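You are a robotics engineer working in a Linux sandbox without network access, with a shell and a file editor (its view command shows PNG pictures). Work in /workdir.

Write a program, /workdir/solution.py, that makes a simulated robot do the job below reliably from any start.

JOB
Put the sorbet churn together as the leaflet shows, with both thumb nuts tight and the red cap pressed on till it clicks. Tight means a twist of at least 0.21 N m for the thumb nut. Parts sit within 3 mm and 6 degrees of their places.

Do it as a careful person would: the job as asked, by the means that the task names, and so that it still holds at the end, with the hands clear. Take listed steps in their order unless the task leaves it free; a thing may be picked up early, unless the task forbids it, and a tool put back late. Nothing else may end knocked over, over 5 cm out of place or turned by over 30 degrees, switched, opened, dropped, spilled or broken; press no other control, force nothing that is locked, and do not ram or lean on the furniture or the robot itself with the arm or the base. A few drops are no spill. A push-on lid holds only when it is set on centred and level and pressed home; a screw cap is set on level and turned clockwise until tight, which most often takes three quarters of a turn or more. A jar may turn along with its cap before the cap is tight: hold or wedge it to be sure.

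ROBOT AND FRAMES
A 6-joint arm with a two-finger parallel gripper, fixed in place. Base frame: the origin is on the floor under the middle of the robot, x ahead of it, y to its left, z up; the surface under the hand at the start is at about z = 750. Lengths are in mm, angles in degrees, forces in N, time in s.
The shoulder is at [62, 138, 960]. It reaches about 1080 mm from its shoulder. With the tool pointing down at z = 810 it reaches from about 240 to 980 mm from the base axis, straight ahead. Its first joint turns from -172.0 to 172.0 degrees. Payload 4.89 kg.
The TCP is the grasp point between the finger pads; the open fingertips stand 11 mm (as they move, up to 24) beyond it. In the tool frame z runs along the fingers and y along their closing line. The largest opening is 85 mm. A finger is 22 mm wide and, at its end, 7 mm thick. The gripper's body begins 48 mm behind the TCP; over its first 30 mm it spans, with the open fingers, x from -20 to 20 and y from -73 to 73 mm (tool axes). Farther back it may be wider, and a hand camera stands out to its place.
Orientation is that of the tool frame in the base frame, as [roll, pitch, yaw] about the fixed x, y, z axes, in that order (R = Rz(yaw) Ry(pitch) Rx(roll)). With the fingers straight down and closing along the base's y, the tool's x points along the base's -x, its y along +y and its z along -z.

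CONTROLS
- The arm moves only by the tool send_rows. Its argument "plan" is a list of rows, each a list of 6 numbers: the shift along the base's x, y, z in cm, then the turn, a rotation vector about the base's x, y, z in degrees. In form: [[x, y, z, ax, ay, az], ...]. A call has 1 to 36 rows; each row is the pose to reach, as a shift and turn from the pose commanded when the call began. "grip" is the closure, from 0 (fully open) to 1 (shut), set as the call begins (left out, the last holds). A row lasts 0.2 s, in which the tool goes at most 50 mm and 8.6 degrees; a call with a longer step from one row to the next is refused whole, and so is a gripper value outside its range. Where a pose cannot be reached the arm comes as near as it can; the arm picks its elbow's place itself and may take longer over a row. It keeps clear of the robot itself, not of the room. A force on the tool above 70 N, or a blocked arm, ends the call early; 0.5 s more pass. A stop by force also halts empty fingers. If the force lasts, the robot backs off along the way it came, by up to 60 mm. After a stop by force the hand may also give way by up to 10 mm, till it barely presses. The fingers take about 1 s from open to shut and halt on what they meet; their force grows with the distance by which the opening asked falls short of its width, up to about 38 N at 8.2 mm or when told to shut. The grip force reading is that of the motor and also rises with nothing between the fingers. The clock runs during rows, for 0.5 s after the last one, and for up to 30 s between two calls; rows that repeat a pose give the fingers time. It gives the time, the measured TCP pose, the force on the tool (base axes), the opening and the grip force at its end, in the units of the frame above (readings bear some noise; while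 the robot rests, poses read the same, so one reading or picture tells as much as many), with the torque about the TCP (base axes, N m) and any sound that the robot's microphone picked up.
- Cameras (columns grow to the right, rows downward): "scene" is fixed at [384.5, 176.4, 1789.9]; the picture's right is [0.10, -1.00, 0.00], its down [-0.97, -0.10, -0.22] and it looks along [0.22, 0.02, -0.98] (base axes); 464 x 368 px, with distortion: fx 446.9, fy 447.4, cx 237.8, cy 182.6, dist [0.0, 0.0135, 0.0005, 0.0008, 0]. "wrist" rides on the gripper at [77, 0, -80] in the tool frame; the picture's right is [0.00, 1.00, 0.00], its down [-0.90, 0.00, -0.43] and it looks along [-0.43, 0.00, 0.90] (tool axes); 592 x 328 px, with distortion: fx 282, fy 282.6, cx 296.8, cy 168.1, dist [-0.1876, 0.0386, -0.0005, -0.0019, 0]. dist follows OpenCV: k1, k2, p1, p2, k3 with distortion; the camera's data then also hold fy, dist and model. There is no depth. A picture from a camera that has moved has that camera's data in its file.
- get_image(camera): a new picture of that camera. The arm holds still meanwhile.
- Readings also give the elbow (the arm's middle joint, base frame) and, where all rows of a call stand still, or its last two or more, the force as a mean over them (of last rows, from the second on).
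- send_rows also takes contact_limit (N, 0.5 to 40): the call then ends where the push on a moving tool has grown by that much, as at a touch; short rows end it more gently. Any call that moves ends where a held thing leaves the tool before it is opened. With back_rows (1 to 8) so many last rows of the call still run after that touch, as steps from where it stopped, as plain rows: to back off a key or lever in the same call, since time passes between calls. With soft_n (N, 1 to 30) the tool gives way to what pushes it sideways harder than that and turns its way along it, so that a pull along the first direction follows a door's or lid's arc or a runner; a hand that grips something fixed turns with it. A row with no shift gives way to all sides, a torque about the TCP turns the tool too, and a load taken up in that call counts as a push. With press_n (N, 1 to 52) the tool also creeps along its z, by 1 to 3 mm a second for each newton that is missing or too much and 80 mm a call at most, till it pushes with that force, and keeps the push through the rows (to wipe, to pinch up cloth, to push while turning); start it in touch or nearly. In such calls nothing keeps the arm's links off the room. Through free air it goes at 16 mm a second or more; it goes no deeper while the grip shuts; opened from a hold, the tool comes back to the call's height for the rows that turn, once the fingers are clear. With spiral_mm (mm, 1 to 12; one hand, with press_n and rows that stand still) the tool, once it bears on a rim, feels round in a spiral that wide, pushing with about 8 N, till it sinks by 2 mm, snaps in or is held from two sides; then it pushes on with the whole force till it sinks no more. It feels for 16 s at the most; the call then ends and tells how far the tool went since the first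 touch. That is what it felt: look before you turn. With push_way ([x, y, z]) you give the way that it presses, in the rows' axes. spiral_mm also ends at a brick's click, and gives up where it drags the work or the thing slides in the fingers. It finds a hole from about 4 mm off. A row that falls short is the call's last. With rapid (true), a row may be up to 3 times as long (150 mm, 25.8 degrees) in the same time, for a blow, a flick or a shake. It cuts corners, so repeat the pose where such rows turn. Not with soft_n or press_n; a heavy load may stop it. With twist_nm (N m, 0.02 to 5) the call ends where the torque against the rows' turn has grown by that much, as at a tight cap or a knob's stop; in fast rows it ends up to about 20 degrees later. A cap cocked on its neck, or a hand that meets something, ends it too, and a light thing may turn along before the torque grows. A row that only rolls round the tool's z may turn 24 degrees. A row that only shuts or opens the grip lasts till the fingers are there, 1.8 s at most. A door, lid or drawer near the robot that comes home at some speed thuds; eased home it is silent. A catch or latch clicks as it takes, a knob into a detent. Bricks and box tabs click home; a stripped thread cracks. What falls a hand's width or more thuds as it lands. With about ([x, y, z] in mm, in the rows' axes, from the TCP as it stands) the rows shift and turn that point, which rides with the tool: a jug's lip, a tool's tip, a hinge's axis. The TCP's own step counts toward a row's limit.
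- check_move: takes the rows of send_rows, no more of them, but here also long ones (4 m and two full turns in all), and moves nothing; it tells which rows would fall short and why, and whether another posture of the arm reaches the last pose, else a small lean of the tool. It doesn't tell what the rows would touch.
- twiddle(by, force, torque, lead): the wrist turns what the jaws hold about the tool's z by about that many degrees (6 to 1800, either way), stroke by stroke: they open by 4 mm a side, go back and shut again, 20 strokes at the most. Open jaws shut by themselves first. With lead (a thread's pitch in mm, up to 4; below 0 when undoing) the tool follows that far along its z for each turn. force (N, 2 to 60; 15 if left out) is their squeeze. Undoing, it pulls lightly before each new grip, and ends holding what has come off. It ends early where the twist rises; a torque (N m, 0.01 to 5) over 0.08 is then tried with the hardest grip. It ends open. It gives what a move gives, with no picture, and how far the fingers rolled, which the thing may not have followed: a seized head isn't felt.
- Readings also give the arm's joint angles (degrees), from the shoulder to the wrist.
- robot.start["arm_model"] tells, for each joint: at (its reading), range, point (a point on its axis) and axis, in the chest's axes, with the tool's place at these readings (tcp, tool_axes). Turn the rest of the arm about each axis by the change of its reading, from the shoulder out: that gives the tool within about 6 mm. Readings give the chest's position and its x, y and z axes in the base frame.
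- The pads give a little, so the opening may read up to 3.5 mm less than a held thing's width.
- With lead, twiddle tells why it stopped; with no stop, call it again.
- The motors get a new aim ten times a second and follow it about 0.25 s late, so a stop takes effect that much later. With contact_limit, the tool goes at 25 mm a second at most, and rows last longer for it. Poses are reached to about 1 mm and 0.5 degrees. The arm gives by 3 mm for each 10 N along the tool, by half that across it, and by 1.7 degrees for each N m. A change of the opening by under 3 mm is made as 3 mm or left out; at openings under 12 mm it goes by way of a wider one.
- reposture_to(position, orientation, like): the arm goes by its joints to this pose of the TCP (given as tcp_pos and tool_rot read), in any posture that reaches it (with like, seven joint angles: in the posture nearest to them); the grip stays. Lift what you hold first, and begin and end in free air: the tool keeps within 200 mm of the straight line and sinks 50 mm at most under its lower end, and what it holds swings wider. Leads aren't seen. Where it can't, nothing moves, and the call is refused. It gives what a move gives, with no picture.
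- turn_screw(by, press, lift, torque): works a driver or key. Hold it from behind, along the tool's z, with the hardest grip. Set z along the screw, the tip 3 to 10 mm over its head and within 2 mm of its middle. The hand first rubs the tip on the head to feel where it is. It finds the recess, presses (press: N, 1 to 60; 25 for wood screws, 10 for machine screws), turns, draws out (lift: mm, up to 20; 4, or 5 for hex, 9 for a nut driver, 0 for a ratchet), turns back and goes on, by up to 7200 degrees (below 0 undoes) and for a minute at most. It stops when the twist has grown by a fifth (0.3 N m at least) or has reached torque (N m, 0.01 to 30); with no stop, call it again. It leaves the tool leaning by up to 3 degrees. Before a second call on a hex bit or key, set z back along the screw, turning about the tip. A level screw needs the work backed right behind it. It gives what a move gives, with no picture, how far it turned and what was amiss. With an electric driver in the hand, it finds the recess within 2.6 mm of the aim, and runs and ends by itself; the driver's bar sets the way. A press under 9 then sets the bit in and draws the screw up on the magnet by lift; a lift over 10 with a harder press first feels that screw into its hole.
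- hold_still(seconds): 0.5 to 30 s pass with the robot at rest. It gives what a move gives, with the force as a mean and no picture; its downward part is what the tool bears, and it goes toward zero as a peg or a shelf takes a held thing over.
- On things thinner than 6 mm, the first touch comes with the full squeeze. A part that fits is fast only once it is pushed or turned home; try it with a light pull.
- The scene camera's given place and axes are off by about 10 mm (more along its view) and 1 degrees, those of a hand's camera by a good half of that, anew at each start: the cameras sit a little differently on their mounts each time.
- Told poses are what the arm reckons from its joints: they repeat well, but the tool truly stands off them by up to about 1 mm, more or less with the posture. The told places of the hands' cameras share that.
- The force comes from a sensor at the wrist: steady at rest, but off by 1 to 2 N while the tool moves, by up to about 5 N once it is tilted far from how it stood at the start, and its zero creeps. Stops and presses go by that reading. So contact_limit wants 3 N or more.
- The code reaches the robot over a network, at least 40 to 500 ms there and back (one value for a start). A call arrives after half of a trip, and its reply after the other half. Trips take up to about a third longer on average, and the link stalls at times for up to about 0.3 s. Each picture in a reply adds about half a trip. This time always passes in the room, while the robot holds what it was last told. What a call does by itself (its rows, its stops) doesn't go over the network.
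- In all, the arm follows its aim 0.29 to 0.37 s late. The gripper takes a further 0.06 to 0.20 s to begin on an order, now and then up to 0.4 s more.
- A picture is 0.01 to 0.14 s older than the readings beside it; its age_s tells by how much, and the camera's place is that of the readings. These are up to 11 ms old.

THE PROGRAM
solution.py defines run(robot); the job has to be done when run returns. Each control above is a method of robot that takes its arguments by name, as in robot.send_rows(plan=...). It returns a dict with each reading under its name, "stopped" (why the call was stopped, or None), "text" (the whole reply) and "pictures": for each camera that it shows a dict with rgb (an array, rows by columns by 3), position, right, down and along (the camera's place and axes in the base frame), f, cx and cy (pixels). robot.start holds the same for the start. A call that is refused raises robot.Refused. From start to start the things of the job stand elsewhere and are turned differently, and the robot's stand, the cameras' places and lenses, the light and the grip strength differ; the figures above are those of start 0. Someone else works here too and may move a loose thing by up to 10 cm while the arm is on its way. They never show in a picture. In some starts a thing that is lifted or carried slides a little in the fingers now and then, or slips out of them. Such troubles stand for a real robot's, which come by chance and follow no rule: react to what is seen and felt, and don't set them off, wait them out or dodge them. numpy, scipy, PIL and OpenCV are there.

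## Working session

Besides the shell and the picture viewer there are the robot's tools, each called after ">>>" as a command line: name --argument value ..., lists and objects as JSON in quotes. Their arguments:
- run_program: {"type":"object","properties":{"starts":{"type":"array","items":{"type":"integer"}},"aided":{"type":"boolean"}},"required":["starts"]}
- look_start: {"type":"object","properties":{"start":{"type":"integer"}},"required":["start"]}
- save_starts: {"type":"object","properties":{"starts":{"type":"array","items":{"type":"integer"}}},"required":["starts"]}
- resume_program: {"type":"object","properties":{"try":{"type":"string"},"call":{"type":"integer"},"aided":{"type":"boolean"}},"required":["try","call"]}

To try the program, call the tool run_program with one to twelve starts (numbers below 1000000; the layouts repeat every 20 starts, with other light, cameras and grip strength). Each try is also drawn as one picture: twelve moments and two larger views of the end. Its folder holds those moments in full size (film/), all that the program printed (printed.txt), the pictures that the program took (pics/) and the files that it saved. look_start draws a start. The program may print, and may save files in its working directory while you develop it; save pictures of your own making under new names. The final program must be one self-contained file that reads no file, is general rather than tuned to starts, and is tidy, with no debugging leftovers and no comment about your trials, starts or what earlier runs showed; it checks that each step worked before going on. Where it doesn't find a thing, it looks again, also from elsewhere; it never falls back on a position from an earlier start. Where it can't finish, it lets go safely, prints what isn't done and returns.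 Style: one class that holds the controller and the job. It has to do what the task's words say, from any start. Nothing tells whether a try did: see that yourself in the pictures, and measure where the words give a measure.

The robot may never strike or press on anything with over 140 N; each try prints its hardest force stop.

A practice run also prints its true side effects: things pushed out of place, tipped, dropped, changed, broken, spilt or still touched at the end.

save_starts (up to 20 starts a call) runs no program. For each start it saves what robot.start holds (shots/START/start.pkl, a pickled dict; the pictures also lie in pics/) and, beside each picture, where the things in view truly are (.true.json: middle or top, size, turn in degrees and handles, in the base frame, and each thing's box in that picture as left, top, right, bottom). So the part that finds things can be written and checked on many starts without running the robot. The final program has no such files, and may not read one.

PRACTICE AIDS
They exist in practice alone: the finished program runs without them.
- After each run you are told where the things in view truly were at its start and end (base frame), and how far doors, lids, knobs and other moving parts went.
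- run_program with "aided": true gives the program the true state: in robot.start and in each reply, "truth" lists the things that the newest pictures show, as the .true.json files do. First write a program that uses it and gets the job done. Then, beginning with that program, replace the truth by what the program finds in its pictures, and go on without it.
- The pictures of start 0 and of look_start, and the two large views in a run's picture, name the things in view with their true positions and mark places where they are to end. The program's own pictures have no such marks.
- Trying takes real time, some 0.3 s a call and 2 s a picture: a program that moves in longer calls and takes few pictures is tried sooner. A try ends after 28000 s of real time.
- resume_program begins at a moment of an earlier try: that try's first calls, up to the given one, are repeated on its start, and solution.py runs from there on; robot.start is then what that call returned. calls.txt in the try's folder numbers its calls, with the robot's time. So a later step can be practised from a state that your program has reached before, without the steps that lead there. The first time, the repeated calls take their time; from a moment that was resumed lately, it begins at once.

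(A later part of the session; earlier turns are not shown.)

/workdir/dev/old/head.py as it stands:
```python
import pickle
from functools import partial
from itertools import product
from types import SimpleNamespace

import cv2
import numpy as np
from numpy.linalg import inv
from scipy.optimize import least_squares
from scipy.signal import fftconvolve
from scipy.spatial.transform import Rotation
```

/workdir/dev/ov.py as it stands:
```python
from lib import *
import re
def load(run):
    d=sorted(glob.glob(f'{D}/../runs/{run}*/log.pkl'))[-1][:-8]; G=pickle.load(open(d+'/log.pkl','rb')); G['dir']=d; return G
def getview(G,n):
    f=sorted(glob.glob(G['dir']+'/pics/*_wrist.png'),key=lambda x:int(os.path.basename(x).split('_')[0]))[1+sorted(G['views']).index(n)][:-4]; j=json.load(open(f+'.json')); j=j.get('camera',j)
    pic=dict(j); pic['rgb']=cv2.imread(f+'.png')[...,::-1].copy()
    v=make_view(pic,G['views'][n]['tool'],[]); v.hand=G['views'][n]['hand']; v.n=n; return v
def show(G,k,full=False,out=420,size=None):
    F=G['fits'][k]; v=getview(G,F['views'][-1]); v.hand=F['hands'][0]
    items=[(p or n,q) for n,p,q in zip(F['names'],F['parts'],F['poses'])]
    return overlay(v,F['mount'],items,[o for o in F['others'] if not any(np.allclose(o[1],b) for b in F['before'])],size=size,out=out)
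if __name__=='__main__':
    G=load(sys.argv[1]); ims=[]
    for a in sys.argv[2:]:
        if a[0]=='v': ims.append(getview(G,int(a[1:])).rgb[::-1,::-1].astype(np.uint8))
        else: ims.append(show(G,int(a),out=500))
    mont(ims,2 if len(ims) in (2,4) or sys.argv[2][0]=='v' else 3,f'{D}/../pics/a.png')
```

```bash
cd /workdir/dev && ./lg 018_start27 '== pick canister' '== insert' 112 | grep -E "^#" | sed -E "s/ T=.*//" | cut -c1-105 | tail -8; python3 ov.py 019_start47 v33 v35 v40 v43
```

```text
#41 6r[0,0,20.0]  p=964.4,491.2,866.5 r=179.9,-44.9,0.2 F=0.2,0.5,-2.2
#42 17r[-189.6,-198.1,166.4,0.2,-0.4,-15.2]  p=774.5,292.9,1033.8 r=-179.9,-45.5,-15.4 F=1.5,1.4,-2.3
#44 3r[33.4,-6.8,-7.8,0,0,-2.5]  p=807.2,286.0,1025.4 r=-179.8,-45.5,-17.7 F=0.2,0.9,-2.2
#46 2r[0,0,-8.9]  p=807.9,286.1,1016.2 r=-179.8,-45.5,-17.7 F=0.1,1.3,-2.3
#47 3r[-0.1,0.2,0.2,0.1,0.1,-0.1]  p=808.3,286.9,1017.0 r=-179.8,-45.5,-17.7 F=0.8,0.8,-2.5
#48 3r[-0.2,-0.1,-0.1]  p=807.8,286.4,1016.6 r=-179.8,-45.0,-18.2 F=0.7,1.1,-2.2
#49 3r[0,0,0,0,-0.1,0.1]  p=808.2,286.7,1016.6 r=-179.7,-45.5,-18.2 F=0.9,1.2,-2.3
#50 3r[-0.1,0,0,0,0,0.1]  p=807.6,286.7,1016.5 r=-179.7,-45.5,-18.2 F=0.5,1.1,-2.8
```

View /workdir/runs/019_start47/film/02_88s.png

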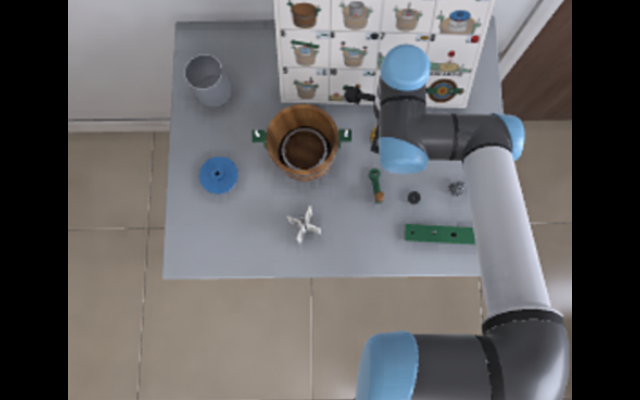

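```bash
cd /workdir/dev && wc -l *.py && cat head.py kin.py plan.py
```

```text
    38 arm2.py
    37 base.py
    44 bundle.py
   181 detect.py
    12 head.py
   565 job.py
    82 k.py
    79 kin.py
    32 lib.py
   164 models.py
    10 mont.py
    18 ov.py
   107 plan.py
    15 t1.py
    17 t10.py
    14 t11.py
    11 t12.py
    11 t13.py
    11 t2.py
    18 t3.py
    22 t4.py
    21 t5.py
    41 t6.py
    11 t7.py
     6 t8.py
    15 t9.py
    62 tail.py
    58 tri.py
   177 vision.py
    12 x1.py
    30 x2.py
    17 x3.py
  1938 total
from contextlib import suppress
from functools import lru_cache, partial
from itertools import islice, product
from types import SimpleNamespace

import cv2
import numpy as np
from numpy.linalg import inv
from scipy.optimize import least_squares
from scipy.signal import fftconvolve
from scipy.spatial import Delaunay
from scipy.spatial.transform import Rotation
def turn(axis, degrees):
    """The pose of a turn about the x, y or z axis."""
    pose = np.eye(4)
    i, j = {"x": (1, 2), "y": (2, 0), "z": (0, 1)}[axis]
    c, s = np.cos(np.radians(degrees)), np.sin(np.radians(degrees))
    pose[i, i], pose[i, j], pose[j, i], pose[j, j] = c, -s, s, c
    return pose


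def shift(x=0.0, y=0.0, z=0.0):
    pose = np.eye(4)
    pose[:3, 3] = x, y, z
    return pose


def nudge(six):
    """The pose of a shift (mm) and a rotation vector (degrees)."""
    pose = shift(*six[:3])
    pose[:3, :3] = Rotation.from_rotvec(six[3:], degrees=True).as_matrix()
    return pose


def between(start, end):
    """The shift and rotation vector, in the base's axes, that lead from one pose to another."""
    spin = Rotation.from_matrix(end[:3, :3] @ start[:3, :3].T).as_rotvec(degrees=True)
    return np.r_[end[:3, 3] - start[:3, 3], spin]


def moved(pose, six):
    """A pose after a shift and a turn about its own origin, both in the base's axes."""
    result = shift(*(pose[:3, 3] + six[:3]))
    result[:3, :3] = nudge(six)[:3, :3] @ pose[:3, :3]
    return result


def apply(pose, points):
    return np.asarray(points, float) @ pose[:3, :3].T + pose[:3, 3]


def yaw_of(pose):
    return np.degrees(np.arctan2(pose[1, 0], pose[0, 0]))


def wrap(degrees, period=360.0):
    return (degrees + period / 2) % period - period / 2


DOWN = turn("y", 180)
ROOT = shift(60, 0, 960)
UPPER_ARM, FOREARM, WRIST, SIDE, HAND = 425.0, 392.0, 100.0, 134.0, 242.1
JOINT_RANGE = np.array([[-160, 160], [-60, 105], [16, 150], [-55, 260], [15, 165], [-168, 168]])


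def links(joints):
    """The frames of shoulder, elbow, first wrist joint, second wrist joint and tool."""
    shoulder = ROOT @ turn("z", joints[0]) @ turn("y", joints[1])
    elbow = shoulder @ shift(z=UPPER_ARM) @ turn("y", joints[2])
    pitch = elbow @ shift(z=FOREARM) @ turn("y", -joints[3])
    roll = pitch @ shift(WRIST, SIDE) @ turn("x", 90 - joints[4])
    return shoulder, elbow, pitch, roll, roll @ shift(z=-HAND) @ turn("z", -joints[5]) @ DOWN


def joints_for(tool, slack=0.0):
    """The joint angles of the elbow-up posture for a tool pose, or None out of reach."""
    x, y, z = apply(tool, (0, 0, -HAND)) - ROOT[:3, 3]
    radius = np.hypot(x, y)
    if radius < 2 * SIDE:
        return None
    pan = np.degrees(np.arctan2(y, x) - np.arcsin(SIDE / radius))
    m = turn("z", -pan) @ tool @ DOWN
    pitch, roll, spin = np.arctan2(m[0, 2], m[2, 2]), np.arcsin(-m[1, 2]), np.arctan2(m[1, 0], m[1, 1])
    out, up = np.sqrt(radius ** 2 - SIDE ** 2) - WRIST * np.cos(pitch), z + WRIST * np.sin(pitch)
    cosine = (out ** 2 + up ** 2 - UPPER_ARM ** 2 - FOREARM ** 2) / (2 * UPPER_ARM * FOREARM)
    if abs(cosine) > 1:
        return None
    bend = np.arccos(cosine)
    lean = np.arctan2(out, up) - np.arctan2(FOREARM * np.sin(bend), UPPER_ARM + FOREARM * cosine)
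    joints = np.r_[pan, np.degrees([lean, bend, lean + bend - pitch, np.pi / 2 - roll, -spin])]
    return joints if np.all((joints + slack > JOINT_RANGE[:, 0]) & (joints - slack < JOINT_RANGE[:, 1])) else None
def beads(start, end, radius):
    """Balls along a line, as rows of middle and radius."""
    count = int(np.linalg.norm(np.subtract(end, start)) / radius) + 2
    return np.c_[np.linspace(start, end, count), np.full(count, radius)]


def carried(pose, balls):
    return np.c_[apply(pose, balls[:, :3]), balls[:, 3]]


@lru_cache
def hand_balls(opening):
    """Balls that fill the gripper and its camera, in the tool frame."""
    y, z = opening / 2, fingertip(opening)
    finger = np.vstack([beads((x, y + 3.75, z - 3.75), (x, y + 3.75, z - 37), 3.75) for x in (-7.3, 0, 7.3)]
                       + [beads((x, y + 7.5, z - 20), (x, y + 24, z - 51), 7.5) for x in (-4, 4)]
                       + [beads((x, y + 24, z - 51), (x, 60, -85), 9) for x in (-5, 5)]
                       + [beads((x, y + 8, z - 46), (x, 13, -77), 7) for x in (-12, 12)])
    return np.vstack([finger, finger * (1, -1, 1, 1), beads((0, -35, -80), (0, 35, -80), 20),
                      np.c_[ring(25, corners=10), np.tile((-93, 13), (10, 1))], beads((0, 0, -115), (0, 0, -295), 44),
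                      beads((50, 0, -118), (78, 0, -97), 24)] + [beads((-42, y, -87), (-42, y, -107), 18) for y in (-10, 10)])


FOREARM_BALLS = np.vstack([beads((0, 7, 0), (0, 7, FOREARM - 30), 72), (0, 7, FOREARM, 76)])
WRIST_BALLS = np.vstack([beads((0, -10, 0), (0, SIDE, 0), 62), beads((-15, SIDE, 0), (WRIST, SIDE, 0), 60)])


def part_balls(part):
    points = np.vstack([part.edges[::4, :3]] + [solid.corners for solid in part.solids])
    return np.c_[points, np.zeros(len(points))]


def gap(balls, things):
    """The least distance between the balls and things that are given as (kind, pose)."""
    least = np.inf
    for kind, pose in things:
        points = apply(inv(pose), balls[:, :3])
        near = np.linalg.norm(points, axis=1) - balls[:, 3] < MODELS[kind].size + 50
        for solid in MODELS[kind].solids if near.any() else ():
            over = points[near] @ solid.faces[:, :3].T - solid.faces[:, 3]
            aside, along = np.maximum(over[:, :-2].max(axis=1), 0), np.maximum(over[:, -2:].max(axis=1), 0)
            least = min(least, np.min(np.hypot(aside, along) + np.minimum(over.max(axis=1), 0) - balls[near, 3]))
    return least


def clearance(tool, load, things):
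    """How far the arm, with these balls on its tool, keeps from the things; -inf out of reach."""
    joints = joints_for(tool)
    if joints is None:
        return -np.inf
    _, elbow, pitch, _, _ = links(joints)
    balls = np.vstack([carried(tool, load), carried(elbow, FOREARM_BALLS), carried(pitch, WRIST_BALLS)])
    if np.min(balls[:, 2] - balls[:, 3]) < TABLE_Z - 1:
        return -1.0
    return min(gap(balls, things), 50.0)


def raised(pose, height):
    return shift(z=height) @ pose


def straight(start, end, step):
    """The poses of a straight move in steps of at most that many mm, or a quarter as many degrees."""
    way = between(start, end)
    count = int(max(np.linalg.norm(way[:3]), 4 * np.linalg.norm(way[3:])) / step) + 1
    return [moved(start, way * (k + 1) / count) for k in range(count)]


def by_joints(start, end):
    """The poses of a move that turns all joints evenly, in steps that fit a row."""
    first, last = joints_for(start, slack=6), joints_for(end, slack=6)
    count = int(np.linalg.norm(between(start, end)[:3]) / 40) + 1
    while True:
        poses = [links(first + (last - first) * k / count)[-1] for k in range(1, count)] + [end]
        steps = np.array([between(a, b) for a, b in zip([start] + poses, poses)])
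        if np.linalg.norm(steps[:, :3], axis=1).max() < 40 and np.linalg.norm(steps[:, 3:], axis=1).max() < 8:
            return poses
        count += 1 + count // 8


def lifted_to(pose, load, level, draw_in):
    """A reachable pose whose load clears a level, drawn in toward the arm's root by at least so much."""
    balls = carried(pose, load)
    pose = raised(pose, max(0.0, level - np.min(balls[:, 2] - balls[:, 3])))
    inward = ROOT[:2, 3] - pose[:2, 3]
    options = (shift(*inward / np.linalg.norm(inward) * way) @ pose for way in np.arange(draw_in, 300, 15))
    return next((option for option in options if joints_for(option) is not None), None)


def route(start, end, load, things):
    """The poses of a path that keeps well clear of the things, or None."""
    wanted = min(25.0, clearance(end, load, things) - 2)
    if wanted < -2:
        return None
    near = np.linalg.norm(between(start, end)[:2]) < 100
    levels = ([0] if near else []) + [TABLE_Z + height for height in (175, 210, 250, 290)]
    best = (0.0, None)
    for draw_in, level in product((0, 60, 150), levels):
        stations = [start, lifted_to(start, load, level, draw_in), lifted_to(end, load, level, draw_in), end]
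        if any(station is None for station in stations):
            continue
        poses = [pose for a, b in zip(stations, stations[1:]) if not np.allclose(a, b) for pose in by_joints(a, b)] or [end]
        room = min(clearance(pose, load, things) for pose in poses)
        if room >= wanted:
            return poses
        best = max(best, (room, poses), key=lambda option: option[0])
    return best[1]
```

```bash
cd /workdir/dev && cat job.py
```

```text
def handling(width, floor, seat, entry, aside, yaws=range(0, 360, 15), spots=(0,), lean=15, short=0, wiggle=0, mistaken=()):
    """How a part is handled.

    It is gripped where it is width wide, with no finger lower than floor, at one of the spots along its x
    and with the tool at one of the yaws, leaning by lean at most. In the churn its foot comes to the height
    seat; it first meets something at the height entry, and stays short of its seat until it is fastened.
    With the hand shifted by aside, the camera sees past it. wiggle is how far it is turned when feeling for
    its place; mistaken lists turns that look much the same.
    """
    return SimpleNamespace(width=width, floor=floor, seat=seat, entry=entry, aside=aside, yaws=yaws, spots=spots, lean=lean,
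                           short=short, wiggle=wiggle, mistaken=mistaken, opening=min(width + 14, 85))


HANDLING = {
    "canister": handling(80, 80, 14, 160, (-55, 0), lean=45),
    "dasher": handling(10, 103, 17.5, 160, (-55, 0), lean=45),
    "lid": handling(25.5, 11.5, 107, 169, (-55, 0)),
    "bridge": handling(36, 4, 125, 169, (-50, 38), (0, 180), (0, -40, -60, 70, -80, 85), lean=0, wiggle=0.5, mistaken=(180,)),
    "nut": handling(28, 4, 141, 157, (-35, 0), range(15, 360, 30), lean=0, short=6),
    "large gear": handling(23.6, 9.5, 141, 169, (-45, 0), np.arange(11.25, 360, 22.5), wiggle=5, mistaken=range(15, 90, 15)),
    "cap": handling(17.7, 2.5, 161, 169, (-30, 0), short=1),
    "small gear": handling(18.5, 14, 141, 171, (-35, 0), np.arange(22.5, 360, 45), wiggle=7, mistaken=(30, 60)),
    "crank": handling(24.8, 2, 178, 197, (-35, 0), (0, 180, 25, -25, 155, -155), wiggle=4),
}
SURVEY = [(470, -60, 0), (480, 250, 0), (440, 560, 10), (640, 520, 30), (730, 330, 90), (700, 200, 0), (760, 150, -90),
          (700, -60, 0)]


class Trouble(Exception):
    """The job cannot go on."""


class Setback(Trouble):
    """A step did not work out, but may after a new look round."""


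def tool_pose(reading):
    pose = shift(*reading["tcp_pos"])
    pose[:3, :3] = Rotation.from_euler("xyz", reading["tool_rot"], degrees=True).as_matrix()
    return pose


def backed(tool, way):
    return tool @ shift(z=-way)


def grasp_pose(spec, spot, yaw, tilt):
    """The tool's pose in the frame of the part that it grips."""
    height = spec.floor + 8 * np.cos(np.radians(tilt)) + 11 * abs(np.sin(np.radians(tilt)))
    return backed(shift(spot, 0, height) @ turn("z", yaw) @ turn("y", tilt) @ DOWN, fingertip(spec.width) - 8)


class Churn:
    def __init__(self, robot):
        self.robot, self.reading = robot, robot.start
        self.aim = tool_pose(robot.start)
        self.mount = self.told_mount = inv(self.aim) @ camera_pose(robot.start["pictures"]["wrist"])
        self.things, self.built = [], []
        self.held = self.in_hand = self.work_area = None

    # Moving

    @property
    def tool(self):
        return tool_pose(self.reading)

    @property
    def opening(self):
        return float(np.clip(round(self.reading["grip_width"]), 0, 85))

    def others(self, *left_out):
        """The things that stand about, as (kind, pose)."""
        return [(thing.kind, thing.pose) for thing in self.things if all(thing is not one for one in (self.held, *left_out))]

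    def load(self):
        balls = hand_balls(self.opening)
        return np.vstack([balls, carried(self.in_hand, part_balls(MODELS[self.held.kind]))]) if self.held else balls

    def send(self, poses, **options):
        """Moves through the poses and tells whether it came to the end."""
        for first in range(0, len(poses), 20):
            chunk = poses[first:first + 20]
            rows = [(between(self.aim, pose) * (0.1, 0.1, 0.1, 1, 1, 1)).tolist() for pose in chunk]
            self.reading = self.robot.send_rows(plan=rows, **options)
            self.aim = self.tool if self.reading["stopped"] else chunk[-1]
            if self.held and self.reading["grip_width"] < HANDLING[self.held.kind].width - 5:
                lost, self.held = self.held, None
                raise Setback(f"the {lost.kind} has slipped out of the fingers")
            if self.reading["stopped"]:
                return False
        return True

    def glide(self, goal, step=20.0, **options):
        return self.send(straight(self.aim, goal, step) + [goal], **options)

    def meets(self, goal, force, step=1.2):
        """Shifts the tool toward the goal till something pushes back with that force, and tells whether anything did."""
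        start, way = self.aim, goal[:3, 3] - self.aim[:3, 3]
        if self.glide(goal, step, contact_limit=force):
            return False
        self.aim = shift(*way * (between(start, self.tool)[:3] @ way) / (way @ way)) @ start
        return True

    def travel(self, goal):
        poses = route(self.aim, goal, self.load(), self.others())
        if poses is None:
            raise Setback("there is no clear way")
        if not self.send(poses + [goal] * 2):
            raise Setback(f"the arm was stopped: {self.reading['stopped']}")

    def set_opening(self, opening):
        self.send([self.aim] * 2, grip=float(np.clip(1 - opening / 85, 0, 1)))
        self.send([self.aim] * 2)

    def home_in(self, goal, within=0.25):
        """Goes to a nearby pose in free air. Each move ends a little off, so it comes again till it is close."""
        self.glide(goal, 10)
        for attempt in range(10):
            error = between(self.tool, goal)
            if np.linalg.norm(error[:2]) < within + 0.03 * attempt and np.abs(error[3:]).max() < 0.35:
                break
            aim = moved(self.aim, error / (attempt + 2))
            self.send([moved(aim, np.array([2.5 * np.cos(2.4 * attempt), 2.5 * np.sin(2.4 * attempt), 1, 0, 0, 0])), aim, aim])

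    # Seeing

    def hand(self):
        """The solids of the fingers and of what they hold, in the tool frame."""
        solids = MODELS[self.held.kind].solids if self.held else ()
        return fingers(self.opening) + [placed(solid, self.in_hand) for solid in solids]

    def look(self):
        picture = self.robot.get_image(camera="wrist")["pictures"]["wrist"]
        tool = camera_pose(picture) @ inv(self.told_mount)
        tool[:3, 3] = self.reading["tcp_pos"]
        return make_view(picture, tool, self.hand())

    def surveys(self):
        """Yields views of the whole table, then more and more of them, taken from other places."""
        views = []
        for dx, dy, dyaw in ((0, 0, 0), (-40, 70, 40), (-10, -70, -40)):
            for x, y, yaw in SURVEY:
                station = shift(x + dx, y + dy, TABLE_Z + 295) @ turn("z", yaw + dyaw) @ DOWN
                if clearance(station, self.load(), self.others()) > 15:
                    self.travel(station)
                    views.append(self.look())
            yield views

    def find(self, part, views, others, least_share=0.28):
        """The pose of the best match for a part on the table, or None."""
        matches = [settle_pose(part, pose, views, self.mount, others) for pose in candidates(part, views, self.mount, others, 3)]
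        matches = [(share * colour, pose) for pose, share, colour in matches if share > least_share and colour > 0.3]
        return max(matches, key=lambda match: match[0])[1] if matches else None

    def take_stock(self):
        """Finds all things, and on the way how the camera sits on the hand."""
        for views in self.surveys():
            pairs = feature_rays(views)
            self.mount = rough_mount(pairs, self.mount)
            found = [(MODELS[kind], self.find(MODELS[kind], views, (), 0)) for kind in ("pail", "bridge", "lid")]
            items = [(part, pose, (3, 3, 0, 0, 0, 2)) for part, pose in found if pose is not None]
            for heights in ((-8, 0, 8), (0,)):
                fits = [fit(items, views, raised(self.mount, height), (), (4, 4, 4, 0.5, 0.5, 0.5)) for height in heights]
                poses, self.mount, _ = max(fits, key=lambda result: result[2].sum())
                items = [(part, pose, spread) for (part, _, spread), pose in zip(items, poses)]
            leaflet = find_leaflet(pairs, views, self.mount)
            self.things, missing = [] if leaflet is None else [SimpleNamespace(kind="leaflet", pose=leaflet)], []
            for kind in ("pail", "bridge", "lid", "large gear", "crank", "cap", "canister", "dasher", "nut", "nut", "small gear"):
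                pose = self.find(MODELS[kind], views, self.others())
                if pose is None:
                    missing.append(kind)
                else:
                    self.things.append(SimpleNamespace(kind=kind, pose=pose))
            if not missing:
                return
        raise Trouble(f"not to be seen: {', '.join(missing)}")

    def calibrate(self):
        """Fits the camera's mount to close views of a flat part from several sides."""
        for thing in self.named("large gear") + self.named("lid") + self.named("crank") + self.named("bridge"):
            x, y = thing.pose[:2, 3]
            stations = [shift(x, y, TABLE_Z + height) @ turn("z", np.degrees(np.arctan2(y, x)) + yaw) @ DOWN
                        for height, yaw in ((150, -120), (150, 0), (150, 100), (70, 100), (70, 0), (70, -120))]
            stations, views = [station for station in stations if clearance(station, self.load(), self.others()) > 12], []
            for station in stations if len(stations) >= 5 else ():
                self.travel(station)
                views.append(self.look())
                if not self.locate(thing, views[-1:]):
                    self.look_again(thing)
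                    break
            if len(views) >= 5 and self.locate(thing, views):
                for _ in range(2):
                    items = [(MODELS[thing.kind], thing.pose, (3, 3, 0, 0, 0, 2))]
                    (thing.pose,), self.mount, _ = fit(items, views, self.mount, self.others(), (2, 2, 2, 0.4, 0.4, 0.4))
                return

    def locate(self, thing, views, reach=5.0, swing=8.0):
        """Updates the pose of a thing that is about where it was, and tells whether it is."""
        part, others = MODELS[thing.kind], self.others(thing)
        pose, share, colour = settle_pose(part, thing.pose, views, self.mount, others, reach, swing)
        if share < 0.35 or colour < 0.2:
            return False
        turned = [refine(part, pose @ turn("z", yaw), (1, 1, 0, 0, 0, 1), views, self.mount, others)
                  for yaw in HANDLING[thing.kind].mistaken]
        thing.pose = max([(pose, share)] + turned, key=lambda match: match[1])[0]
        return True

    def locate_churn(self, views, anywhere=False):
        """Updates the poses of the pail and all that is fitted to it, and tells whether they were found."""
        pail, others = self.built[0].pose, self.others(*self.built)
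        whole = combined([(MODELS[thing.kind], inv(pail) @ thing.pose) for thing in self.built])
        pose, share, _ = settle_pose(whole, pail, views, self.mount, others, 7.0, 6.0)
        if share < 0.3:
            pose = self.find(whole, views, others) if anywhere else None
            if pose is None:
                return False
            pose = pose @ turn("z", 180 * (abs(wrap(yaw_of(pose) - yaw_of(pail))) > 90))
        for thing in self.built:
            thing.pose = pose @ inv(pail) @ thing.pose
        return True

    def locate_held(self, view, spread=(0.3, 0.1, 0.3, 0.1, 0.3, 0.3)):
        """Updates the pose of the part in the hand, and tells whether it has slid or swung between the pads."""
        views, held = [SimpleNamespace(**{**vars(view), "hand": fingers(self.opening)})], MODELS[self.held.kind]
        grasp = inv(self.in_hand)
        pinch = shift(*apply(grasp, (0, 0, fingertip(self.opening) - 8))) @ turn("z", yaw_of(grasp @ DOWN))
        part, start = combined([(held, inv(pinch))], held.symmetry), view.tool @ self.in_hand @ pinch
        pose, share = refine(part, start, spread, views, self.mount)
        slides = np.array([(x, 0, z) for x in np.arange(-1.6, 1.7, 0.8) for z in np.arange(-24, 4.1, 0.8)]) @ start[:3, :3].T
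        swings = [start @ turn("y", swing) for swing in sorted(np.arange(-30, 30.1, 1.5), key=abs)]
        slid = search(part, swings, slides, views, self.mount, (), 1.5)
        slid, slid_share = refine(part, slid, (0.4, 0.1, 1.5, 0.1, 1, 0.3), views, self.mount)
        has_slid = slid_share > share + 0.08 and np.linalg.norm(between(pose, slid)) > 1.2
        self.in_hand = inv(view.tool) @ (slid if has_slid else pose) @ inv(pinch)
        view.hand = self.hand()
        return has_slid

    def look_again(self, wanted):
        """Surveys the table anew till the churn and the wanted thing are found, and notes what has been moved."""
        for views in self.surveys():
            loose = [thing for thing in self.things if thing is not self.held and thing.kind in HANDLING and not self.is_built(thing)]
            astray = [thing for thing in loose if not self.locate(thing, views, 2.0, 2.0)]
            found = self.locate_churn(views, anywhere=True)
            for thing in astray:
                pose = self.find(MODELS[thing.kind], views, self.others(*astray))
                if pose is not None:
                    thing.pose, astray = pose, [other for other in astray if other is not thing]
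            if found and all(thing is not wanted for thing in astray):
                return
        raise Trouble(f"the {wanted.kind if found else 'pail'} is not to be seen")

    def named(self, kind):
        return [thing for thing in self.things if thing.kind == kind]

    def is_built(self, thing):
        return any(thing is one for one in self.built)

    # Picking up

    def choose_grasp(self, thing, goals, freely=False):
        """The best grasp that also lets the part be put at one of the goals, or None."""
        spec, others = HANDLING[thing.kind], self.others(thing)
        hand, options = hand_balls(spec.opening), []
        for spot, yaw, tilt in product(spec.spots if freely else (0,), spec.yaws, (0, 15, -15, 30, -30, 45)):
            grasp = grasp_pose(spec, spot, yaw, tilt)
            tool = thing.pose @ grasp
            if (freely or abs(tilt) <= spec.lean) and joints_for(tool) is not None:
                room = min(clearance(backed(tool, way), hand, others) for way in (0, 30, 60, 120))
                if room > 3 and gap(carried(tool, hand), [(thing.kind, thing.pose)]) > 0.5:
                    cost = 0.4 * abs(tilt) - 0.1 * tilt + abs(joints_for(tool)[5]) / 100 + abs(spot) / 20
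                    options.append((cost - min(room, 14), grasp))
        for _, grasp in sorted(options, key=lambda option: option[0]):
            if any(self.room_to_put(thing, goal, grasp) > 1 for goal in goals):
                return grasp
        return None

    def room_to_put(self, thing, goal, grasp):
        """The hand's clearance while it brings a part down to the goal and lets go."""
        spec, tool = HANDLING[thing.kind], goal @ grasp
        return min(clearance(pose, hand_balls(spec.opening), self.others(thing))
                   for pose in (tool, backed(tool, 45), raised(tool, spec.entry - spec.seat + 15)))

    def pick(self, thing, goals, freely=False):
        """Picks a part up so that it can be put at one of the goals; tells whether there is such a grasp."""
        spec, views = HANDLING[thing.kind], []
        grasp = self.choose_grasp(thing, goals, freely)
        if grasp is None:
            return False
        self.set_opening(spec.opening)
        for way in (120, 45):
            self.travel(backed(thing.pose @ grasp, way))
            views.append(self.look())
            before = thing.pose
            if not (self.locate(thing, views[-1:]) and self.locate(thing, views)):
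                raise Setback(f"the {thing.kind} is not where it was")
            if np.linalg.norm(between(before, thing.pose)[3:]) > 8:
                grasp = self.choose_grasp(thing, goals, freely)
                if grasp is None:
                    return False
            if np.linalg.norm(between(self.aim, backed(thing.pose @ grasp, way))) > 10:
                self.travel(backed(thing.pose @ grasp, way))
        self.home_in(backed(thing.pose @ grasp, 45), 0.4)
        if self.meets(self.aim @ shift(z=45), 6, 3):
            self.glide(backed(self.aim, 40), 6)
            raise Setback(f"the fingers met something by the {thing.kind}")
        self.set_opening(spec.width - 10)
        if abs(self.reading["grip_width"] - spec.width) > 3:
            self.let_go(spec.opening)
            raise Setback(f"the fingers missed the {thing.kind}")
        self.held, self.in_hand = thing, inv(self.tool) @ thing.pose
        self.in_hand[1, 3] = inv(grasp)[1, 3]
        self.locate_held(self.look(), (1, 0.3, 0, 0, 0, 3))
        self.glide(raised(self.aim, 20), 5)
        return True

    def let_go(self, opening):
        if self.held:
            pose = self.tool @ self.in_hand
            self.held.pose = shift(*pose[:3, 3]) @ turn("z", yaw_of(pose))
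        self.set_opening(opening)
        self.held = None
        self.glide(backed(self.aim, 45), 6)

    def free_spots(self, thing):
        """Places among the things' first ones where a part can stand and be gripped with ease, nearest first."""
        spec, others = HANDLING[thing.kind], self.others(thing)
        balls, hand, grasp = part_balls(MODELS[thing.kind]), hand_balls(spec.opening), grasp_pose(spec, 0, spec.yaws[0], 0)
        grid = np.mgrid[450:850:25, -200:700:25].reshape(2, -1).T
        for x, y in sorted(grid, key=lambda spot: np.linalg.norm(spot - thing.pose[:2, 3])):
            for yaw in (0, 30, -30, 60, -60, 90):
                spot = shift(x, y, TABLE_Z) @ turn("z", yaw_of(thing.pose) + yaw)
                if (self.work_area.find_simplex(apply(spot, balls[:, :3])[:, :2]).min() >= 0 and gap(carried(spot, balls), others) > 16
                        and max(clearance(spot @ turn("z", half) @ grasp, hand, others) for half in (0, 180)) > 12):
                    yield spot

    def set_down(self, spots):
        """Puts the held part on the table at the first of the spots that the hand has room for."""
        thing = self.held
        spot = next((spot for spot in spots if self.room_to_put(thing, spot, inv(self.in_hand)) > 3), None)
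        if spot is None:
            raise Trouble(f"there is no room to put the {thing.kind} down")
        self.travel(raised(spot, 25) @ inv(self.in_hand))
        self.locate_held(self.look())
        self.glide(raised(spot, 12) @ inv(self.in_hand), 5)
        self.meets(raised(self.aim, -20), 4)
        self.let_go(HANDLING[thing.kind].opening)
        thing.pose[2, 3] = TABLE_Z

    def draw_out(self):
        """Lifts the held part clear of the churn."""
        below = -self.height_over(shift(z=TABLE_Z + HANDLING[self.held.kind].entry + 15))
        if below > 0 and self.meets(raised(self.aim, below), 9, 3):
            raise Trouble(f"the {self.held.kind} is stuck")

    def put_back(self):
        self.draw_out()
        self.set_down(islice(self.free_spots(self.held), 100))

    def fetch(self, thing, goals):
        """Picks a part up; if it cannot be gripped properly where it stands, it is moved to a better place first."""
        if not self.pick(thing, goals):
            spots = list(islice(self.free_spots(thing), 30))
            if not self.pick(thing, spots, freely=True):
                raise Trouble(f"the {thing.kind} cannot be gripped where it stands")
            self.set_down(spots)
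            if not self.pick(thing, goals):
                raise Setback(f"the {thing.kind} is hard to get at")

    # Fitting

    def seat_of(self, kind, guide, x):
        """Where a part belongs: at x along the guide, which is a part of the churn."""
        seat = guide.pose @ shift(x)
        seat[2, 3] = TABLE_Z + HANDLING[kind].seat
        if kind == "small gear":
            seat = seat @ turn("z", -2 * wrap(yaw_of(self.named("large gear")[0].pose) - yaw_of(seat), 15))
        return seat

    def fit_part(self, thing, guide, x=0.0):
        """Fits a part at x along the guide."""
        spec = HANDLING[thing.kind]
        yaws = range(0, 360, {"bridge": 180, "crank": 90}.get(thing.kind, MODELS[thing.kind].symmetry or 15))
        for attempt in range(6):
            try:
                if attempt:
                    self.look_again(thing)
                if not self.held:
                    self.fetch(thing, [self.seat_of(thing.kind, guide, x) @ turn("z", yaw) for yaw in yaws])
                goal = self.bring(guide, x, yaws)
                self.insert(goal)
                break
            except Setback as setback:
                print(f"Trying again: {setback}.")
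        else:
            raise Trouble(f"the {thing.kind} could not be fitted")
        if thing.kind == "nut":
            self.screw(goal)
        if thing.kind in ("large gear", "small gear", "crank"):
            self.square_up()
        clicked = thing.kind == "cap" and self.press(8)
        self.let_go(spec.opening)
        thing.pose[2, 3] = goal[2, 3]
        self.built.append(thing)
        if thing.kind == "cap" and not clicked:
            self.press_with_fingertips(thing)
        self.check_seated(thing, goal)

    def bring(self, guide, x, yaws):
        """Carries the held part to just over its place, and returns that place."""
        thing, spec, grasp = self.held, HANDLING[self.held.kind], inv(self.in_hand)
        seat, above = self.seat_of(thing.kind, guide, x), spec.entry - spec.seat

        def merit(yaw):
            goal = seat @ turn("z", yaw)
            room = self.room_to_put(thing, goal, grasp)
            outward = thing.kind == "crank" and abs(wrap(yaw_of(goal) - yaw_of(self.named("bridge")[0].pose))) < 46
            return min(room, 8) + 8 * outward - abs(joints_for(goal @ grasp)[5]) / 100 if room > 0.5 else -np.inf

        yaw = max(yaws, key=merit)
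        if merit(yaw) == -np.inf:
            self.put_back()
            raise Setback(f"the {thing.kind} cannot be fitted with this grip")
        overs = [raised(seat, above + 20) @ turn("z", yaw + extra) @ grasp
                 for extra in ((90, -90, 60, -60) if thing.kind == "bridge" else (0, 45, -45, 90, -90, 135, -135))]
        stations = [shift(*over[:2, :2] @ spec.aside) @ over for over in overs]
        self.travel(max(stations, key=lambda station: min(5, clearance(station, self.load(), self.others()))))
        views = [self.look()]
        self.locate_held(views[0])
        if not self.locate_churn(views):
            raise Setback("the pail is not where it was")
        guide.pose, _ = refine(MODELS[guide.kind], guide.pose, (0.7, 0.7, 0, 0, 0, 0.7), views, self.mount, self.others(guide))
        goal = self.seat_of(thing.kind, guide, x) @ turn("z", yaw)
        self.travel(raised(goal, above + 12) @ inv(self.in_hand))
        return goal

    def height_over(self, goal):
        return (self.tool @ self.in_hand)[2, 3] - goal[2, 3]

    def insert(self, goal):
        spec = HANDLING[self.held.kind]
        for _ in range(3):
            self.locate_held(self.look())
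            self.home_in(raised(goal, spec.entry - spec.seat + 3) @ inv(self.in_hand))
            if self.feel_way_in(goal):
                return
            self.draw_out()
        kind = self.held.kind
        self.put_back()
        raise Setback(f"the {kind} does not go home")

    def feel_way_in(self, goal):
        """Lowers the held part, trying spots round about wherever it bears too early; tells whether it came to the goal."""
        spec, lowest, misses = HANDLING[self.held.kind], np.inf, 0
        while misses < 14:
            self.meets(raised(self.aim, -self.height_over(goal) - 4), 8 if misses else 4)
            has_slid = self.height_over(goal) > spec.short + 4 and self.locate_held(self.look())
            height = self.height_over(goal)
            if height < spec.short + 4 or has_slid:
                return height < spec.short + 4
            if height < lowest - 0.7:
                lowest, middle, misses = height, shift(*between(goal, self.tool @ self.in_hand)[:2]) @ goal, 0
            radius, bearing = 0.45 * np.sqrt(misses), 2.4 * misses
            six = np.array([radius * np.cos(bearing), radius * np.sin(bearing), height + 2.5, 0, 0, spec.wiggle * np.sin(1.9 * misses)])
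            clear, beside = raised(self.aim, 2.5), moved(middle, six) @ inv(self.in_hand)
            self.send([clear] * 2 + straight(clear, beside, 20) + [beside])
            misses += 1
        return False

    def square_up(self):
        """Turns the held part of the drive on its axle till it stands square to the pail."""
        off = wrap(yaw_of(self.tool @ self.in_hand) - yaw_of(self.built[0].pose), 90)
        if 1.5 < abs(off) < 20:
            self.glide(self.aim @ self.in_hand @ turn("z", -off) @ inv(self.in_hand), 6, twist_nm=0.15)

    def screw(self, goal):
        """Turns the held nut down till it is tight. Between the turns the hand is set straight over the stud."""
        x, y = (self.tool @ self.in_hand)[:2, 3]
        lowest, to_go = (goal @ inv(self.in_hand))[2, 3], self.height_over(goal)
        for torque in (0.3, 0.3, 0.3, 0.3, 0.3, 0.3, 0.27, 0.25):
            self.reading = self.robot.twiddle(by=720, force=20, torque=torque, lead=PITCH)
            self.aim = self.tool
            to_go -= PITCH * self.reading.get("fingers rolled", 0) / 360
            if "torque asked for" in (self.reading["stopped"] or "") and to_go < 2.5:
                return
            self.glide(shift(x, y, lowest + max(to_go - 1, 0)) @ turn("z", yaw_of(self.aim @ DOWN)) @ DOWN, 5)
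        self.let_go(HANDLING["nut"].opening)
        raise Trouble("a nut does not come tight")

    def press(self, steps):
        """Presses down step by step till something clicks, eases off, and tells whether it clicked."""
        rest = self.reading["ft_force"][2]
        for _ in range(steps):
            self.glide(raised(self.aim, -1.5), 0.8)
            clicked = any(word in self.reading.get("heard", "") for word in ("snap", "click"))
            if clicked or self.reading["ft_force"][2] > rest + 35:
                break
        self.glide(self.tool, 2)
        return clicked

    def press_with_fingertips(self, cap):
        over = shift(*cap.pose[:2, 3], cap.pose[2, 3] + fingertip(0) + 25) @ turn("z", yaw_of(self.aim @ DOWN)) @ DOWN
        self.set_opening(0)
        self.home_in(over, 0.5)
        self.meets(raised(self.aim, -16), 4)
        clicked = self.press(12)
        self.glide(raised(self.aim, 35), 6)
        if not clicked:
            raise Trouble("the cap does not click")

    def check_seated(self, thing, goal):
        """Makes sure that a part that was let go of sits at its place."""
        self.set_opening(85)
        for station in (self.aim, raised(self.aim, 30) @ turn("z", 60), raised(self.aim, 30) @ turn("z", -60)):
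            if clearance(station, self.load(), self.others()) > 2:
                self.travel(station)
                pose, share = refine(MODELS[thing.kind], thing.pose, (1, 1, 1, 0, 0, 2), [self.look()], self.mount, self.others(thing))
                if share > 0.25 and np.linalg.norm(between(goal, pose)[:3]) < 3.5:
                    thing.pose = shift(*pose[:2, 3], goal[2, 3]) @ turn("z", yaw_of(pose))
                    return
        raise Trouble(f"the {thing.kind} is not seen at its place")

    # The job

    def assemble(self):
        self.take_stock()
        self.built = self.named("pail")
        self.work_area = Delaunay(np.vstack([apply(pose, MODELS[kind].solids[0].corners)[:, :2] for kind, pose in self.others()]))
        self.calibrate()
        one = {thing.kind: thing for thing in self.things}
        self.fit_part(one["canister"], one["pail"])
        self.fit_part(one["dasher"], one["pail"])
        self.fit_part(one["lid"], one["dasher"])
        self.fit_part(one["bridge"], one["pail"])
        for nut, x in zip(self.named("nut"), (STUD_X, -STUD_X)):
            self.fit_part(nut, one["pail"], x)
        self.fit_part(one["large gear"], one["dasher"])
        self.fit_part(one["cap"], one["dasher"])
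        self.fit_part(one["small gear"], one["bridge"], PIN_X)
        self.fit_part(one["crank"], one["small gear"])

    def leave(self):
        """Puts down what is still in the hand and takes the hand away."""
        failures = (Trouble, self.robot.Refused)
        with suppress(*failures):
            if self.held:
                self.put_back()
        with suppress(*failures):
            if self.held:
                self.meets(raised(self.aim, -self.height_over(shift(z=TABLE_Z)) - 4), 4)
                self.let_go(HANDLING[self.held.kind].opening)
        with suppress(*failures):
            self.travel(tool_pose(self.robot.start))

    def run(self):
        try:
            self.assemble()
            print("The churn is put together.")
        except (Trouble, self.robot.Refused) as trouble:
            left = [thing.kind for thing in self.things if thing.kind in HANDLING and not self.is_built(thing)]
            print(f"Not done: {trouble}. Not fitted: {', '.join(left) or 'nothing else'}.")
        self.leave()


def run(robot):
    Churn(robot).run()
```

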